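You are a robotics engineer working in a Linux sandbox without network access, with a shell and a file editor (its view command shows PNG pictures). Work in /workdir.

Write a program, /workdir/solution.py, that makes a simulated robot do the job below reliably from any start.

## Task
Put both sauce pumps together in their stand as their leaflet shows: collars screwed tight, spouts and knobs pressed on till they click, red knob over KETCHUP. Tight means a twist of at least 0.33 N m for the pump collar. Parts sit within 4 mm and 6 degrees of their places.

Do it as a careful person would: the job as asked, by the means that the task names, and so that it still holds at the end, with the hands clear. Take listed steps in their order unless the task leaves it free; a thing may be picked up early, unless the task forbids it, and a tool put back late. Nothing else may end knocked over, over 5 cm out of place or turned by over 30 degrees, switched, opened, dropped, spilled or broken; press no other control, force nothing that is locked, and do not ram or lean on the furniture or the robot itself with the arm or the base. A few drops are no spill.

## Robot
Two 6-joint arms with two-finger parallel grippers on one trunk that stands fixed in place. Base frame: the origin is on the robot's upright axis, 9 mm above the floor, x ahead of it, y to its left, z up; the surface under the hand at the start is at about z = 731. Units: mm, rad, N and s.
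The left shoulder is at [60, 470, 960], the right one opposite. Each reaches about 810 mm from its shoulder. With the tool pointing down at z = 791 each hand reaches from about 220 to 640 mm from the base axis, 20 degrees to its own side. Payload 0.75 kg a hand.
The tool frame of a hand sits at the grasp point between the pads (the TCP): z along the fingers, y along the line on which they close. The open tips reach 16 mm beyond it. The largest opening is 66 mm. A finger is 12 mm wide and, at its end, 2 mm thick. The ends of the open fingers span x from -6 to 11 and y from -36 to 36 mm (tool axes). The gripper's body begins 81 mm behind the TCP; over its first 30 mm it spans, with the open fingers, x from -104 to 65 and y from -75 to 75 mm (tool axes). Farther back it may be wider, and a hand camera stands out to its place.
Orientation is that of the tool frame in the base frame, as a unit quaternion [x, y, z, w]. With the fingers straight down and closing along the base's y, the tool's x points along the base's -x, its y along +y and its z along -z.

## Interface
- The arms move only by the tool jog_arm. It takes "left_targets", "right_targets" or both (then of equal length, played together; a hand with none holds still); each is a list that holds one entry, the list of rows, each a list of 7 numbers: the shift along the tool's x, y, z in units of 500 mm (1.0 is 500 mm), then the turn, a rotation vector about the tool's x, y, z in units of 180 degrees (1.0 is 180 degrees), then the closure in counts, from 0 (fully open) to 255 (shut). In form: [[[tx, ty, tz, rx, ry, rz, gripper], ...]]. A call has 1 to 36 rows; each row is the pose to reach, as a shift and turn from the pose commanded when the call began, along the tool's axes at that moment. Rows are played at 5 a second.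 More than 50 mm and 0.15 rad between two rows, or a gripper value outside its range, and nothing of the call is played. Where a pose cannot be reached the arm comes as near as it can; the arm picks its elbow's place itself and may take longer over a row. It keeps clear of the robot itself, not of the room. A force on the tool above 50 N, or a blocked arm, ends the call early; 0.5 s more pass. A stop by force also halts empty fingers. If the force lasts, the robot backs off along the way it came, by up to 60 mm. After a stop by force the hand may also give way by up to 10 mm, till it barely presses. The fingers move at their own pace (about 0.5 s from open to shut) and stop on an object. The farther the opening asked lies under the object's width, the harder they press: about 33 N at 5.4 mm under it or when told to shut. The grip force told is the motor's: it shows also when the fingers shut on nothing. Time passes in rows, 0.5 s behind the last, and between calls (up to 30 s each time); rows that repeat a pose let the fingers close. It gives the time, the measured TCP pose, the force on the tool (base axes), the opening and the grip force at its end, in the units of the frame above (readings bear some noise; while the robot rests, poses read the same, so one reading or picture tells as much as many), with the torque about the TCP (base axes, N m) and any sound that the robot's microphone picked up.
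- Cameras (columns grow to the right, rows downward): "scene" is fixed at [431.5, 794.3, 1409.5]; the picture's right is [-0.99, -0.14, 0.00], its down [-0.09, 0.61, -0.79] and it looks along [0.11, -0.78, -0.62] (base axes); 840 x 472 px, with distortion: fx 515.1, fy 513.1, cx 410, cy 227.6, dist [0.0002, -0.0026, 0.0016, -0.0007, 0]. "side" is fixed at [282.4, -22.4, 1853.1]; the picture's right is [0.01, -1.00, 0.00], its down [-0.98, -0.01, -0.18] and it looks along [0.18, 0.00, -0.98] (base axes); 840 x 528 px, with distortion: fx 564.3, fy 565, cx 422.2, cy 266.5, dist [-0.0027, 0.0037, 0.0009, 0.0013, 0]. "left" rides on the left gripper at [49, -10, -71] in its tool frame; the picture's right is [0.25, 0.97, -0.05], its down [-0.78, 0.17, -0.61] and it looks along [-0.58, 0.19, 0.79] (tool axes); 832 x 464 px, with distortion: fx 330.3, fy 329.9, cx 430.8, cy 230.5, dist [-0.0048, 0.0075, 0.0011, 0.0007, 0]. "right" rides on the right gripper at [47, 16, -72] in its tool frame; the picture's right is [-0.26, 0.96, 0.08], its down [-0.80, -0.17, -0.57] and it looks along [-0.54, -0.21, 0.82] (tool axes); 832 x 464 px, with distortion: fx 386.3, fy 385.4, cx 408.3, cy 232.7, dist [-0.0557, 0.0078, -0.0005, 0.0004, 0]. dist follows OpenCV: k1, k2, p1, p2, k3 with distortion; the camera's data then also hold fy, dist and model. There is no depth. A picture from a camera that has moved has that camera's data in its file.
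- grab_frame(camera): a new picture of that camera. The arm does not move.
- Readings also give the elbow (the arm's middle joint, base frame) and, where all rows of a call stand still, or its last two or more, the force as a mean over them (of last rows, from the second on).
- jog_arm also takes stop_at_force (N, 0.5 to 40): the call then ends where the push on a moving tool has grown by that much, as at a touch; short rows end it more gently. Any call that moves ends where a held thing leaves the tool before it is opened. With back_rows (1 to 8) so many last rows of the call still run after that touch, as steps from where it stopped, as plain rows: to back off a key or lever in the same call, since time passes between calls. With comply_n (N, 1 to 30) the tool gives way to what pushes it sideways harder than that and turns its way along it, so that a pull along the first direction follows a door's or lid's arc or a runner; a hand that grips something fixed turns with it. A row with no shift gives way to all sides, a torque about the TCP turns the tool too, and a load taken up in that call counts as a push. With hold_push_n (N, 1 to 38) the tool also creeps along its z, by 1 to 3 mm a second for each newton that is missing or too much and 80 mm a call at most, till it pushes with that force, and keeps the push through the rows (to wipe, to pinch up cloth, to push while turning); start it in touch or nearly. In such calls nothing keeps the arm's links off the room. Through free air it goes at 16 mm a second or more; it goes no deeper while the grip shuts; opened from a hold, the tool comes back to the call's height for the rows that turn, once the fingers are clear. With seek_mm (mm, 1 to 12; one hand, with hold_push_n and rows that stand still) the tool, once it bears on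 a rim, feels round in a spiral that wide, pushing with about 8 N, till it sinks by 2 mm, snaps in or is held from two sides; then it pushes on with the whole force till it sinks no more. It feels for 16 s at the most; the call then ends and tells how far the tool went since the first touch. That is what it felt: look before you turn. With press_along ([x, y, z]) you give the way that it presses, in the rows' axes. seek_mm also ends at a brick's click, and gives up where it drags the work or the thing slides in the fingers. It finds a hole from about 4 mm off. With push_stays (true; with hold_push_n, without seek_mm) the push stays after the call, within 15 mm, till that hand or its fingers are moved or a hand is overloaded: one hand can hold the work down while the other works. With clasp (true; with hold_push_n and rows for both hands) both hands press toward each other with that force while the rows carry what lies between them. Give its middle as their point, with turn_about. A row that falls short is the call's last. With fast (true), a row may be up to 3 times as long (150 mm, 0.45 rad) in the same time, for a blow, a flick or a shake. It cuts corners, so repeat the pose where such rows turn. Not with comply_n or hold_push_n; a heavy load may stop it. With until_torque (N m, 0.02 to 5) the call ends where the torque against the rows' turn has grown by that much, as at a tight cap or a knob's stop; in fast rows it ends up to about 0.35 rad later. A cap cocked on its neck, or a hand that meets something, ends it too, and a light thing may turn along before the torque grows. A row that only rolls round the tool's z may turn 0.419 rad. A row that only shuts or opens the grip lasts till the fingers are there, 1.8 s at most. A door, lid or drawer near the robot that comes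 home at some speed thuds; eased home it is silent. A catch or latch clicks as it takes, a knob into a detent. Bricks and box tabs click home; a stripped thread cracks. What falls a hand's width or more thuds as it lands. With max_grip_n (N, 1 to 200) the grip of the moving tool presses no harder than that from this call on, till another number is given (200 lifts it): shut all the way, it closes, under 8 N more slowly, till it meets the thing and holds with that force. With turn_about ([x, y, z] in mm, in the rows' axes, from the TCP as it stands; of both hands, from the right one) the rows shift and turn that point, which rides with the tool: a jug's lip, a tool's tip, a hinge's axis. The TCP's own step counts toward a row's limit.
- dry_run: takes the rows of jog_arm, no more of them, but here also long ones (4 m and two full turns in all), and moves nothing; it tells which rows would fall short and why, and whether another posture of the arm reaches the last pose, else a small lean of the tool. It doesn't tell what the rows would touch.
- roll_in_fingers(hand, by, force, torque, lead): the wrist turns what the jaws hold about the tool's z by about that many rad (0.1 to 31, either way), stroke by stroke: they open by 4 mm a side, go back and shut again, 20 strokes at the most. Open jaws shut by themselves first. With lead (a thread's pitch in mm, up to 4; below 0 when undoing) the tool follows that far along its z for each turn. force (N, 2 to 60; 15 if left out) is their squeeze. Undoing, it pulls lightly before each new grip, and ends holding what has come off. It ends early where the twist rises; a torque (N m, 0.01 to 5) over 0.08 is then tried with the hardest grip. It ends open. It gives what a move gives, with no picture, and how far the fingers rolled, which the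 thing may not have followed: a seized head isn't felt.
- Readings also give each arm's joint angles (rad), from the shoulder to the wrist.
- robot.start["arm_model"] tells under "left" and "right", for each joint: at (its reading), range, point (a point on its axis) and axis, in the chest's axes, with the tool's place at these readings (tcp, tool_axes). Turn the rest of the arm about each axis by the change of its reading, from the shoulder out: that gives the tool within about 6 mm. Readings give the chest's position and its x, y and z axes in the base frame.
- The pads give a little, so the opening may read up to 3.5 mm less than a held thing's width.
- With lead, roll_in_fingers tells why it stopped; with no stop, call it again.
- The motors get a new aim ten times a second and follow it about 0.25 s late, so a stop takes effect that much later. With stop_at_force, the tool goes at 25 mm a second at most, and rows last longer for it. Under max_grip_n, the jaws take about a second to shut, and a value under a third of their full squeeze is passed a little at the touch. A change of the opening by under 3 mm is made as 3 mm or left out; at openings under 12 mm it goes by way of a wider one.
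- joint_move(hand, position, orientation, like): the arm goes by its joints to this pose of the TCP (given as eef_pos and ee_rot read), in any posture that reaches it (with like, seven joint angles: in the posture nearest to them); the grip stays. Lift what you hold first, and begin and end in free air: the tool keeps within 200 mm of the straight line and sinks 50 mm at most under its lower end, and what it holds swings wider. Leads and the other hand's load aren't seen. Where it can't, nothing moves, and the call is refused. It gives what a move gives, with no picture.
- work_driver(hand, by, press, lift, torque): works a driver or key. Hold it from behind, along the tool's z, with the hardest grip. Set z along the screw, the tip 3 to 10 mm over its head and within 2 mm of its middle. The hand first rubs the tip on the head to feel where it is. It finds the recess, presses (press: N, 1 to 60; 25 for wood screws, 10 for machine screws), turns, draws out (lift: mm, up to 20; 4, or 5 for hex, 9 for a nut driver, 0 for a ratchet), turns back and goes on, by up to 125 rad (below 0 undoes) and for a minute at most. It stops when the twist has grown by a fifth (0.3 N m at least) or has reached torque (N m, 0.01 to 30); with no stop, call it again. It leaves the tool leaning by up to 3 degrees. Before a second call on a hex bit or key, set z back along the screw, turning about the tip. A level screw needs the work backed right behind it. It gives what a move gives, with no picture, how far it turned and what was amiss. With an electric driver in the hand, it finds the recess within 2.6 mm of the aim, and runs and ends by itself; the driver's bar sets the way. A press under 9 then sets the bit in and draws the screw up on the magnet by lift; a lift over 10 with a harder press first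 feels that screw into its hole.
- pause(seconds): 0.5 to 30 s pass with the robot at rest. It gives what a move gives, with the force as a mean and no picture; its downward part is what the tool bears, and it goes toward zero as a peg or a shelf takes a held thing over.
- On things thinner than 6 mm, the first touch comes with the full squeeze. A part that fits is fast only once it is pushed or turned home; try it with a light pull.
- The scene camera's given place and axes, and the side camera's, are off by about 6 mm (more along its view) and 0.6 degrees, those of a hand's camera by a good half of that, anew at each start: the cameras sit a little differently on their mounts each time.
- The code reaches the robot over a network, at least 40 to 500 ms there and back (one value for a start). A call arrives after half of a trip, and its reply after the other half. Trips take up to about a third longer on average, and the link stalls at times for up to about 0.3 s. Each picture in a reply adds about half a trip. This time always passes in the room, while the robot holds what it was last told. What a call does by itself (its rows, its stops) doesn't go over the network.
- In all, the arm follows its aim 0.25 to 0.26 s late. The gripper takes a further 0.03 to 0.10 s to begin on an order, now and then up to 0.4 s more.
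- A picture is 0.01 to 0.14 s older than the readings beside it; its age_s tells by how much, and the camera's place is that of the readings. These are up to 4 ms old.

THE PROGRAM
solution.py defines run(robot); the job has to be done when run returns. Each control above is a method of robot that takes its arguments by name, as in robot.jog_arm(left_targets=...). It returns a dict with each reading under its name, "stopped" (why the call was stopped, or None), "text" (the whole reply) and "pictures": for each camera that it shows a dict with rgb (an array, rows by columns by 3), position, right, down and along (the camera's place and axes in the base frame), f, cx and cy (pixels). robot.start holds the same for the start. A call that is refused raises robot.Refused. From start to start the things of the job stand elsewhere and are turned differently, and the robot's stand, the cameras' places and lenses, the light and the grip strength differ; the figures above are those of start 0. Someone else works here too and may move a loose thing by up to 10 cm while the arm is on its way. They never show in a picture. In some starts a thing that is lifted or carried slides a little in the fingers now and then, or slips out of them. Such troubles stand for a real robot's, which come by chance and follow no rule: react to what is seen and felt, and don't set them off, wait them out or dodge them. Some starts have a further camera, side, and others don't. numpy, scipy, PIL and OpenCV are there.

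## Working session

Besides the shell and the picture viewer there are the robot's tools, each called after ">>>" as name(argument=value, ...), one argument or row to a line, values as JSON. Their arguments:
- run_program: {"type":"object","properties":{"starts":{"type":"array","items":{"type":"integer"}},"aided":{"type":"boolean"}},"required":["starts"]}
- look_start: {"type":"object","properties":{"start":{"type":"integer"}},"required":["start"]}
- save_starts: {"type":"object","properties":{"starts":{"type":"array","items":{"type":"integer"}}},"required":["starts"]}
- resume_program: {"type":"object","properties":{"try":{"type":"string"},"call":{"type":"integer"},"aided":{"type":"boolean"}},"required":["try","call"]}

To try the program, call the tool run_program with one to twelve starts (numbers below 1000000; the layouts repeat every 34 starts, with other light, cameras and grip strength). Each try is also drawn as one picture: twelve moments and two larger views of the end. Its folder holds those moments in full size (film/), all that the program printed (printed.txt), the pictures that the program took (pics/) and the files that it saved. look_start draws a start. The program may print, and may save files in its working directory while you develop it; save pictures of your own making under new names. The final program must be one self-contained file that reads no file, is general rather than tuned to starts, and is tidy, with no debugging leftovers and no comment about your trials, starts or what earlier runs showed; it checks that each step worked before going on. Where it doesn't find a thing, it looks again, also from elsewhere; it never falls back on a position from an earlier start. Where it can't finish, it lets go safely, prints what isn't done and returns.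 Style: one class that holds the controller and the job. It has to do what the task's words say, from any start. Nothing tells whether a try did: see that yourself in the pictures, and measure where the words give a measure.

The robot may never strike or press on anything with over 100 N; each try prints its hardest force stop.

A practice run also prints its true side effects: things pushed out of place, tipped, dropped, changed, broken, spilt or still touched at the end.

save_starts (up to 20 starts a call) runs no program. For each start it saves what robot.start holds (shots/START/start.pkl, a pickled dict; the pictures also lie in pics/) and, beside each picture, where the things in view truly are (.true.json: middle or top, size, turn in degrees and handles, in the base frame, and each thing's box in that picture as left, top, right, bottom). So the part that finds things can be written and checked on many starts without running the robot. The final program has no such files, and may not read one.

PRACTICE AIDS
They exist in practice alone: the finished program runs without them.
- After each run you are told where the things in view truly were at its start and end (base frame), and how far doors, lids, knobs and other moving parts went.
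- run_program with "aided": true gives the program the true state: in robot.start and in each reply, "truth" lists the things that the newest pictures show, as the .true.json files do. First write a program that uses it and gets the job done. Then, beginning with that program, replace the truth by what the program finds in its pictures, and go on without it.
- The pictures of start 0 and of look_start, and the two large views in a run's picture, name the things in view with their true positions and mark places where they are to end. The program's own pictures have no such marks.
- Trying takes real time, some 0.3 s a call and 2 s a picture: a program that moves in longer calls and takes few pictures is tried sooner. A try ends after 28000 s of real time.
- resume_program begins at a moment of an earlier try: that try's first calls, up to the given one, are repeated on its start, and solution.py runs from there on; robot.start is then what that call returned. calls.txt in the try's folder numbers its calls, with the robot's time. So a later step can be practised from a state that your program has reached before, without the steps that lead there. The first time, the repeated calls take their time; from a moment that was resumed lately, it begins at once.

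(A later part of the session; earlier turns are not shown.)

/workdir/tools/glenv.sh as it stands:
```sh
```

>>> run_program(
  starts=[106,107,108,109,110,111,112,113],
  aided=true,
)

```text
start 106: the program ran to its end; ended at 467 s after 249 calls; force stops 0; side effects: none; picture: runs/023_start106/film.png
truly, at the start (base frame, mm): drip pan middle [400.0, 256.0, 755.0], turned 115.0 degrees; drip grate middle [391.0, -350.0, 756.0], turned 78.0 degrees; pump barrel middle [545.0, 125.0, 793.0], turned 13.0 degrees; valve ball middle [535.0, 240.0, 756.0], turned 150.0 degrees; pump spring middle [469.0, 137.0, 772.0], turned 71.0 degrees; pump plunger middle [415.0, 112.0, 783.0], turned -51.0 degrees; sauce jar middle [625.0, 162.0, 792.0], turned -57.0 degrees; pump lid middle [625.0, 287.0, 760.0], turned 94.0 degrees; pump barrel middle [541.0, -208.0, 793.0], turned -113.0 degrees; valve ball middle [561.0, -257.0, 756.0], turned -86.0 degrees; pump spring middle [589.0, -316.0, 772.0], turned 111.0 degrees; pump plunger middle [401.0, 53.0, 783.0], turned -151.0 degrees; sauce jar middle [635.0, -250.0, 792.0], turned -108.0 degrees; pump lid middle [619.0, -418.0, 760.0], turned -15.0 degrees; pump collar middle [392.0, -73.0, 761.0], turned 145.0 degrees; pump spout middle [500.0, 325.0, 755.0], turned -145.0 degrees
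truly, at the end (base frame, mm): drip pan middle [469.0, -41.0, 762.0], turned -93.0 degrees; drip grate middle [438.0, -68.0, 768.0], turned 86.0 degrees; pump barrel middle [545.0, 125.0, 793.0], turned 13.0 degrees; valve ball middle [535.0, 240.0, 756.0], turned 150.0 degrees; pump spring middle [469.0, 137.0, 772.0], turned 71.0 degrees; pump plunger middle [415.0, 112.0, 783.0], turned -51.0 degrees; sauce jar middle [625.0, 162.0, 792.0], turned -57.0 degrees; pump lid middle [625.0, 287.0, 760.0], turned 94.0 degrees; pump barrel middle [541.0, -208.0, 793.0], turned -113.0 degrees; valve ball middle [561.0, -257.0, 756.0], turned -86.0 degrees; pump spring middle [589.0, -316.0, 772.0], turned 111.0 degrees; pump plunger middle [401.0, 53.0, 783.0], turned -151.0 degrees; sauce jar middle [635.0, -250.0, 792.0], turned -108.0 degrees; pump lid middle [619.0, -418.0, 760.0], turned -15.0 degrees; pump collar middle [383.0, -73.0, 759.0], turned 142.0 degrees; pump spout middle [500.0, 325.0, 755.0], turned -145.0 degrees
Trouble: the left arm was stopped: TEST DROP
Trouble: the right arm was stopped: TEST DROP
Trouble: the grate cannot be reached
Trouble: the grate is not in the grip
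Trouble: the grate is not to be seen
Trouble: the grate is not to be seen
Trouble: the grate is not to be seen
Trouble: the grate is not to be seen
Trouble: the grate is not to be seen
Trouble: the grate is not to be seen
dev limit
calls 249 time 466 cpu 118 seated 1

start 107: the program ran to its end; ended at 525 s after 272 calls; force stops 0; side effects: none; picture: runs/023_start107/film.png
truly, at the start (base frame, mm): drip pan middle [396.0, 92.0, 755.0], turned 94.0 degrees; drip grate middle [444.0, -414.0, 756.0], turned 94.0 degrees; pump barrel middle [531.0, 33.0, 796.0], turned -81.0 degrees; valve ball middle [413.0, 221.0, 756.0], turned 66.0 degrees; pump spring middle [397.0, -41.0, 773.0], turned 130.0 degrees; pump plunger middle [553.0, 137.0, 785.0], turned -167.0 degrees; sauce jar middle [623.0, 84.0, 794.0], turned -49.0 degrees; pump lid middle [625.0, 236.0, 761.0], turned -112.0 degrees; pump barrel middle [406.0, -218.0, 796.0], turned -96.0 degrees; valve ball middle [462.0, -538.0, 756.0], turned -130.0 degrees; pump spring middle [567.0, -410.0, 773.0], turned 52.0 degrees; pump plunger middle [411.0, -159.0, 785.0], turned -56.0 degrees; sauce jar middle [640.0, -329.0, 794.0], turned 149.0 degrees; pump lid middle [661.0, -466.0, 761.0], turned 67.0 degrees; pump collar middle [468.0, 57.0, 761.0], turned -129.0 degrees; pump spout middle [491.0, 203.0, 755.0], turned 4.0 degrees
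truly, at the end (base frame, mm): drip pan middle [401.0, -224.0, 755.0], turned 119.0 degrees; drip grate middle [453.0, -122.0, 763.0], turned 95.0 degrees; pump barrel middle [531.0, 33.0, 796.0], turned -81.0 degrees; valve ball middle [413.0, 222.0, 756.0], turned 66.0 degrees; pump spring middle [395.0, -39.0, 773.0], turned 130.0 degrees; pump plunger middle [553.0, 137.0, 785.0], turned -167.0 degrees; sauce jar middle [623.0, 84.0, 794.0], turned -49.0 degrees; pump lid middle [625.0, 236.0, 761.0], turned -112.0 degrees; pump barrel middle [322.0, -256.0, 753.0], turned -79.0 degrees; valve ball middle [462.0, -538.0, 756.0], turned -130.0 degrees; pump spring middle [567.0, -410.0, 773.0], turned 52.0 degrees; pump plunger middle [375.0, -68.0, 753.0], turned -27.0 degrees; sauce jar middle [641.0, -329.0, 794.0], turned 149.0 degrees; pump lid middle [661.0, -466.0, 761.0], turned 67.0 degrees; pump collar middle [468.0, 57.0, 761.0], turned -129.0 degrees; pump spout middle [491.0, 203.0, 755.0], turned 4.0 degrees
Trouble: the right arm was stopped: TEST DROP
Trouble: the way to the pan is blocked
Trouble: the pan has moved
Trouble: the way to the pan is blocked
Trouble: the right arm was stopped: TEST DROP
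Trouble: the way to the pan is blocked
Trouble: the pan is not in the grip
Trouble: the way to the pan is blocked
Trouble: the pan is not in the grip
Trouble: the pan is not in the grip
Trouble: the way to the pan is blocked
Trouble: the way to the pan is blocked
Trouble: the pan has moved
dev limit
calls 272 time 520 cpu 145 seated 0

start 108: the program ran to its end; ended at 503 s after 220 calls; force stops 0; side effects: sp jar m is still touched; picture: runs/023_start108/film.png
truly, at the start (base frame, mm): drip pan middle [424.0, 214.0, 766.0], turned 90.0 degrees; drip grate middle [436.0, -268.0, 767.0], turned 77.0 degrees; pump barrel middle [545.0, 140.0, 806.0], turned 100.0 degrees; valve ball middle [410.0, 27.0, 767.0], turned 162.0 degrees; pump spring middle [559.0, 247.0, 784.0], turned -17.0 degrees; pump plunger middle [544.0, 204.0, 795.0], turned 65.0 degrees; sauce jar middle [631.0, 181.0, 805.0], turned 167.0 degrees; pump lid middle [638.0, 308.0, 772.0], turned -97.0 degrees; pump barrel middle [550.0, -204.0, 806.0], turned 112.0 degrees; valve ball middle [468.0, -417.0, 767.0], turned 115.0 degrees; pump spring middle [518.0, -342.0, 784.0], turned 156.0 degrees; pump plunger middle [563.0, -291.0, 795.0], turned 161.0 degrees; sauce jar middle [636.0, -216.0, 805.0], turned -3.0 degrees; pump lid middle [644.0, -376.0, 772.0], turned 83.0 degrees; pump collar middle [484.0, 149.0, 772.0], turned -149.0 degrees; pump spout middle [520.0, 336.0, 787.0], turned -89.0 degrees
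truly, at the end (base frame, mm): drip pan middle [476.0, -33.0, 774.0], turned 91.0 degrees; drip grate middle [477.0, -35.0, 779.0], turned 90.0 degrees; pump barrel middle [545.0, 140.0, 806.0], turned 100.0 degrees; valve ball middle [410.0, 27.0, 767.0], turned 162.0 degrees; pump spring middle [559.0, 247.0, 784.0], turned -17.0 degrees; pump plunger middle [544.0, 204.0, 795.0], turned 65.0 degrees; sauce jar middle [568.0, 21.0, 812.0], turned 90.0 degrees; pump lid middle [638.0, 308.0, 772.0], turned -97.0 degrees; pump barrel middle [550.0, -204.0, 806.0], turned 112.0 degrees; valve ball middle [468.0, -417.0, 767.0], turned 115.0 degrees; pump spring middle [518.0, -342.0, 784.0], turned 156.0 degrees; pump plunger middle [563.0, -291.0, 795.0], turned 161.0 degrees; sauce jar middle [635.0, -216.0, 835.0], turned -3.0 degrees; pump lid middle [644.0, -376.0, 772.0], turned 83.0 degrees; pump collar middle [486.0, 149.0, 772.0], turned -149.0 degrees; pump spout middle [520.0, 336.0, 787.0], turned -89.0 degrees
Trouble: the left arm was stopped: TEST DROP
Trouble: the right arm was stopped: TEST DROP
Trouble: the left arm was stopped: TEST DROP
Trouble: the jar cannot be reached
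Trouble: the jar cannot be reached
Trouble: the jar cannot be reached
Trouble: the jar cannot be reached
Trouble: the jar cannot be reached
dev limit
calls 220 time 503 cpu 183 seated 3

start 109: the program ran to its end; ended at 524 s after 297 calls; force stops 0; side effects: none; picture: runs/023_start109/film.png
truly, at the start (base frame, mm): drip pan middle [442.0, 230.0, 758.0], turned 93.0 degrees; drip grate middle [472.0, -282.0, 759.0], turned -86.0 degrees; pump barrel middle [564.0, 152.0, 796.0], turned -123.0 degrees; valve ball middle [423.0, 360.0, 759.0], turned 55.0 degrees; pump spring middle [580.0, 309.0, 775.0], turned -67.0 degrees; pump plunger middle [560.0, 213.0, 786.0], turned 54.0 degrees; sauce jar middle [652.0, 197.0, 795.0], turned -20.0 degrees; pump lid middle [655.0, 329.0, 763.0], turned 4.0 degrees; pump barrel middle [441.0, -117.0, 796.0], turned 106.0 degrees; valve ball middle [510.0, -401.0, 759.0], turned 100.0 degrees; pump spring middle [663.0, -425.0, 751.0], turned -167.0 degrees; pump plunger middle [586.0, -140.0, 786.0], turned 159.0 degrees; sauce jar middle [664.0, -181.0, 795.0], turned -50.0 degrees; pump lid middle [671.0, -313.0, 763.0], turned 18.0 degrees; pump collar middle [427.0, -19.0, 764.0], turned -16.0 degrees; pump spout middle [503.0, 362.0, 754.0], turned 59.0 degrees
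truly, at the end (base frame, mm): drip pan middle [505.0, -17.0, 766.0], turned 93.0 degrees; drip grate middle [507.0, -19.0, 775.0], turned -87.0 degrees; pump barrel middle [564.0, 152.0, 796.0], turned -123.0 degrees; valve ball middle [423.0, 360.0, 759.0], turned 55.0 degrees; pump spring middle [580.0, 309.0, 775.0], turned -67.0 degrees; pump plunger middle [560.0, 213.0, 786.0], turned 54.0 degrees; sauce jar middle [652.0, 197.0, 795.0], turned -20.0 degrees; pump lid middle [655.0, 329.0, 763.0], turned 4.0 degrees; pump barrel middle [441.0, -117.0, 796.0], turned 106.0 degrees; valve ball middle [510.0, -401.0, 759.0], turned 100.0 degrees; pump spring middle [663.0, -425.0, 751.0], turned -167.0 degrees; pump plunger middle [586.0, -140.0, 786.0], turned 159.0 degrees; sauce jar middle [664.0, -181.0, 795.0], turned -50.0 degrees; pump lid middle [655.0, -339.0, 763.0], turned 18.0 degrees; pump collar middle [427.0, -19.0, 764.0], turned -16.0 degrees; pump spout middle [503.0, 362.0, 754.0], turned 59.0 degrees
Trouble: the left arm was stopped: TEST DROP
Trouble: the left arm was stopped: TEST DROP
Trouble: the right arm was stopped: TEST DROP
Trouble: the right arm was stopped: TEST DROP
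Trouble: the grate cannot be reached
Trouble: the grate cannot be reached
Trouble: the grate cannot be reached
Trouble: the grate cannot be reached
Trouble: the grate cannot be reached
Trouble: the grate cannot be reached
Trouble: the grate cannot be reached
Trouble: the grate cannot be reached
Trouble: the grate cannot be reached
Trouble: the grate cannot be reached
Trouble: the grate cannot be reached
Trouble: the grate cannot be reached
Trouble: the grate cannot be reached
Trouble: the grate cannot be reached
dev limit
calls 297 time 523 cpu 148 seated 1

start 110: the program ran to its end; ended at 478 s after 177 calls; force stops 0; side effects: none; picture: runs/023_start110/film.png
truly, at the start (base frame, mm): drip pan middle [491.0, 259.0, 757.0], turned 82.0 degrees; drip grate middle [413.0, -260.0, 758.0], turned 75.0 degrees; pump barrel middle [600.0, 181.0, 796.0], turned -38.0 degrees; valve ball middle [581.0, 292.0, 758.0], turned 122.0 degrees; pump spring middle [615.0, 302.0, 774.0], turned 69.0 degrees; pump plunger middle [570.0, 224.0, 785.0], turned -49.0 degrees; sauce jar middle [690.0, 157.0, 794.0], turned 102.0 degrees; pump lid middle [704.0, 271.0, 762.0], turned -172.0 degrees; pump barrel middle [439.0, -109.0, 796.0], turned 120.0 degrees; valve ball middle [479.0, -251.0, 758.0], turned -60.0 degrees; pump spring middle [521.0, -394.0, 774.0], turned -110.0 degrees; pump plunger middle [567.0, -224.0, 785.0], turned -50.0 degrees; sauce jar middle [656.0, -215.0, 794.0], turned -26.0 degrees; pump lid middle [638.0, -355.0, 762.0], turned 98.0 degrees; pump collar middle [544.0, 144.0, 763.0], turned -114.0 degrees; pump spout middle [595.0, 337.0, 777.0], turned -95.0 degrees
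truly, at the end (base frame, mm): drip pan middle [491.0, 259.0, 757.0], turned 82.0 degrees; drip grate middle [413.0, -260.0, 758.0], turned 75.0 degrees; pump barrel middle [600.0, 181.0, 796.0], turned -38.0 degrees; valve ball middle [581.0, 292.0, 758.0], turned 122.0 degrees; pump spring middle [615.0, 302.0, 774.0], turned 69.0 degrees; pump plunger middle [570.0, 224.0, 785.0], turned -49.0 degrees; sauce jar middle [605.0, 28.0, 802.0], turned 84.0 degrees; pump lid middle [704.0, 271.0, 762.0], turned -172.0 degrees; pump barrel middle [439.0, -109.0, 796.0], turned 120.0 degrees; valve ball middle [479.0, -251.0, 758.0], turned -60.0 degrees; pump spring middle [521.0, -394.0, 774.0], turned -110.0 degrees; pump plunger middle [567.0, -224.0, 785.0], turned -50.0 degrees; sauce jar middle [656.0, -215.0, 794.0], turned -26.0 degrees; pump lid middle [638.0, -355.0, 762.0], turned 98.0 degrees; pump collar middle [544.0, 144.0, 763.0], turned -114.0 degrees; pump spout middle [595.0, 337.0, 777.0], turned -95.0 degrees
Trouble: the left arm was stopped: TEST DROP
Trouble: the jar cannot be reached
Trouble: the jar cannot be reached
Trouble: the jar cannot be reached
Trouble: the jar cannot be reached
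Trouble: the jar cannot be reached
Trouble: the jar cannot be reached
Trouble: the jar cannot be reached
Trouble: the jar cannot be reached
Trouble: the jar cannot be reached
Trouble: the jar cannot be reached
dev limit
calls 177 time 478 cpu 236 seated 0

start 111: the program ran to its end; ended at 332 s after 194 calls; force stops 0; side effects: none; picture: runs/023_start111/film.png
truly, at the start (base frame, mm): drip pan middle [428.0, 123.0, 758.0], turned 89.0 degrees; drip grate middle [390.0, -367.0, 759.0], turned -78.0 degrees; pump barrel middle [551.0, 70.0, 796.0], turned 69.0 degrees; valve ball middle [611.0, 390.0, 749.0], turned 165.0 degrees; pump spring middle [433.0, 240.0, 775.0], turned 82.0 degrees; pump plunger middle [491.0, 49.0, 786.0], turned -117.0 degrees; sauce jar middle [630.0, 41.0, 795.0], turned 172.0 degrees; pump lid middle [640.0, 168.0, 763.0], turned 76.0 degrees; pump barrel middle [396.0, -153.0, 796.0], turned -93.0 degrees; valve ball middle [405.0, -502.0, 759.0], turned 126.0 degrees; pump spring middle [510.0, -437.0, 775.0], turned 163.0 degrees; pump plunger middle [542.0, -293.0, 786.0], turned 62.0 degrees; sauce jar middle [613.0, -310.0, 795.0], turned -100.0 degrees; pump lid middle [626.0, -451.0, 763.0], turned -56.0 degrees; pump collar middle [392.0, -80.0, 764.0], turned -119.0 degrees; pump spout middle [546.0, 151.0, 758.0], turned -81.0 degrees
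truly, at the end (base frame, mm): drip pan middle [428.0, 123.0, 758.0], turned 89.0 degrees; drip grate middle [390.0, -367.0, 759.0], turned -78.0 degrees; pump barrel middle [551.0, 70.0, 796.0], turned 69.0 degrees; valve ball middle [611.0, 390.0, 749.0], turned 165.0 degrees; pump spring middle [433.0, 240.0, 775.0], turned 82.0 degrees; pump plunger middle [491.0, 49.0, 786.0], turned -117.0 degrees; sauce jar middle [559.0, -79.0, 802.0], turned 89.0 degrees; pump lid middle [560.0, -80.0, 852.0], turned -91.0 degrees; pump barrel middle [396.0, -153.0, 796.0], turned -93.0 degrees; valve ball middle [405.0, -502.0, 759.0], turned 126.0 degrees; pump spring middle [510.0, -437.0, 775.0], turned 163.0 degrees; pump plunger middle [542.0, -293.0, 786.0], turned 62.0 degrees; sauce jar middle [560.0, -181.0, 802.0], turned -90.0 degrees; pump lid middle [561.0, -181.0, 852.0], turned -90.0 degrees; pump collar middle [392.0, -80.0, 764.0], turned -119.0 degrees; pump spout middle [546.0, 151.0, 758.0], turned -81.0 degrees
Trouble: the left arm was stopped: TEST DROP
Trouble: the right arm was stopped: TEST DROP
Trouble: the right arm was stopped: TEST DROP
dev end
calls 194 time 332 cpu 69 seated 4

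start 112: the program ran to its end; ended at 225 s after 105 calls; force stops 0; side effects: none; picture: runs/023_start112/film.png
truly, at the start (base frame, mm): drip pan middle [467.0, 265.0, 762.0], turned 88.0 degrees; drip grate middle [436.0, -100.0, 758.0], turned -98.0 degrees; pump barrel middle [551.0, 242.0, 801.0], turned -124.0 degrees; valve ball middle [608.0, 151.0, 763.0], turned -49.0 degrees; pump spring middle [442.0, 43.0, 779.0], turned -5.0 degrees; pump plunger middle [634.0, 386.0, 791.0], turned 148.0 degrees; sauce jar middle [673.0, 186.0, 800.0], turned 107.0 degrees; pump lid middle [662.0, 314.0, 767.0], turned 97.0 degrees; pump barrel middle [484.0, -212.0, 801.0], turned 33.0 degrees; valve ball middle [495.0, -133.0, 763.0], turned -90.0 degrees; pump spring middle [441.0, -342.0, 779.0], turned 94.0 degrees; pump plunger middle [580.0, -201.0, 791.0], turned 9.0 degrees; sauce jar middle [683.0, -183.0, 800.0], turned 104.0 degrees; pump lid middle [681.0, -306.0, 767.0], turned -99.0 degrees; pump collar middle [541.0, 175.0, 768.0], turned 154.0 degrees; pump spout middle [456.0, 374.0, 758.0], turned 68.0 degrees
truly, at the end (base frame, mm): drip pan middle [519.0, -1.0, 770.0], turned 90.0 degrees; drip grate middle [517.0, 0.0, 775.0], turned -90.0 degrees; pump barrel middle [551.0, 242.0, 801.0], turned -124.0 degrees; valve ball middle [608.0, 151.0, 763.0], turned -49.0 degrees; pump spring middle [442.0, 43.0, 779.0], turned -5.0 degrees; pump plunger middle [634.0, 386.0, 791.0], turned 148.0 degrees; sauce jar middle [673.0, 186.0, 800.0], turned 107.0 degrees; pump lid middle [662.0, 314.0, 767.0], turned 97.0 degrees; pump barrel middle [484.0, -212.0, 801.0], turned 33.0 degrees; valve ball middle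 [495.0, -133.0, 763.0], turned -90.0 degrees; pump spring middle [441.0, -342.0, 779.0], turned 94.0 degrees; pump plunger middle [580.0, -201.0, 791.0], turned 9.0 degrees; sauce jar middle [683.0, -183.0, 800.0], turned 104.0 degrees; pump lid middle [681.0, -306.0, 767.0], turned -99.0 degrees; pump collar middle [541.0, 175.0, 768.0], turned 154.0 degrees; pump spout middle [456.0, 374.0, 758.0], turned 68.0 degrees
Trouble: the left arm was stopped: TEST DROP
Trouble: the left arm was stopped: TEST DROP
dev end
calls 105 time 224 cpu 67 seated 2

start 113: the program ran to its end; ended at 423 s after 255 calls; force stops 0; side effects: none; picture: runs/023_start113/film.png
truly, at the start (base frame, mm): drip pan middle [364.0, 297.0, 755.0], turned -102.0 degrees; drip grate middle [399.0, -85.0, 752.0], turned 97.0 degrees; pump barrel middle [521.0, 196.0, 795.0], turned -167.0 degrees; valve ball middle [501.0, 383.0, 757.0], turned -150.0 degrees; pump spring middle [538.0, 292.0, 773.0], turned 12.0 degrees; pump plunger middle [434.0, 242.0, 784.0], turned -1.0 degrees; sauce jar middle [610.0, 194.0, 793.0], turned 76.0 degrees; pump lid middle [607.0, 330.0, 761.0], turned 97.0 degrees; pump barrel middle [467.0, -151.0, 795.0], turned 91.0 degrees; valve ball middle [413.0, -262.0, 757.0], turned 84.0 degrees; pump spring middle [562.0, -132.0, 773.0], turned -9.0 degrees; pump plunger middle [496.0, -342.0, 784.0], turned 164.0 degrees; sauce jar middle [640.0, -186.0, 793.0], turned -106.0 degrees; pump lid middle [651.0, -309.0, 761.0], turned 90.0 degrees; pump collar middle [471.0, 165.0, 762.0], turned -137.0 degrees; pump spout middle [489.0, 330.0, 756.0], turned 9.0 degrees
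truly, at the end (base frame, mm): drip pan middle [472.0, -4.0, 763.0], turned -86.0 degrees; drip grate middle [470.0, 41.0, 775.0], turned 93.0 degrees; pump barrel middle [521.0, 196.0, 795.0], turned -167.0 degrees; valve ball middle [501.0, 383.0, 757.0], turned -150.0 degrees; pump spring middle [538.0, 292.0, 773.0], turned 12.0 degrees; pump plunger middle [434.0, 242.0, 784.0], turned -1.0 degrees; sauce jar middle [610.0, 194.0, 793.0], turned 76.0 degrees; pump lid middle [607.0, 330.0, 761.0], turned 97.0 degrees; pump barrel middle [467.0, -151.0, 795.0], turned 91.0 degrees; valve ball middle [413.0, -262.0, 757.0], turned 84.0 degrees; pump spring middle [562.0, -132.0, 773.0], turned -9.0 degrees; pump plunger middle [496.0, -342.0, 784.0], turned 164.0 degrees; sauce jar middle [640.0, -186.0, 793.0], turned -106.0 degrees; pump lid middle [651.0, -309.0, 761.0], turned 90.0 degrees; pump collar middle [326.0, 2.0, 752.0], turned 114.0 degrees; pump spout middle [489.0, 330.0, 756.0], turned 9.0 degrees
Trouble: the grate has moved
Trouble: the right arm was stopped: TEST DROP
Trouble: the grate cannot be reached
Trouble: the grate cannot be reached
Trouble: the grate cannot be reached
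Trouble: the grate cannot be reached
Trouble: the grate cannot be reached
Trouble: the grate cannot be reached
Trouble: the grate cannot be reached
Trouble: the grate cannot be reached
Trouble: the grate cannot be reached
Trouble: the grate cannot be reached
dev limit
calls 255 time 422 cpu 122 seated 1
```

```bash
cd /workdir && . tools/env.sh; ps aux | grep -E "python|chain" | grep -v grep | head; tail -3 /tmp/s1.log /tmp/s2.log /tmp/chain.log /tmp/train11.log; cat /tmp/chain.sh; ls runs | tail -20; df -h /workdir | tail -1; free -m
```

```text
agent     3893  0.0  0.1   5392  4144 ?        SNs  21:30   0:00 bash /tmp/chain.sh
cd /workdir; . tools/env.sh
while pgrep -f tools/synth.py >/dev/null; do sleep 5; done
python tools/cutouts.py && train2 n6 36000 .002 .65 data/n5.npy
020_start69
020_start74
020_start78
020_start86
021_start69
021_start71
021_start75
021_start86
022_start105
022_start46
022_start66
022_start88
023_start106
023_start107
023_start108
023_start109
023_start110
023_start111
023_start112
023_start113
/dev/vda        252G   14G   68G  18% /
               total        used        free      shared  buff/cache   available
Mem:            3983        2474         636          13        1110        1509
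Swap:              0           0           0tail: option used in invalid context -- 3
```

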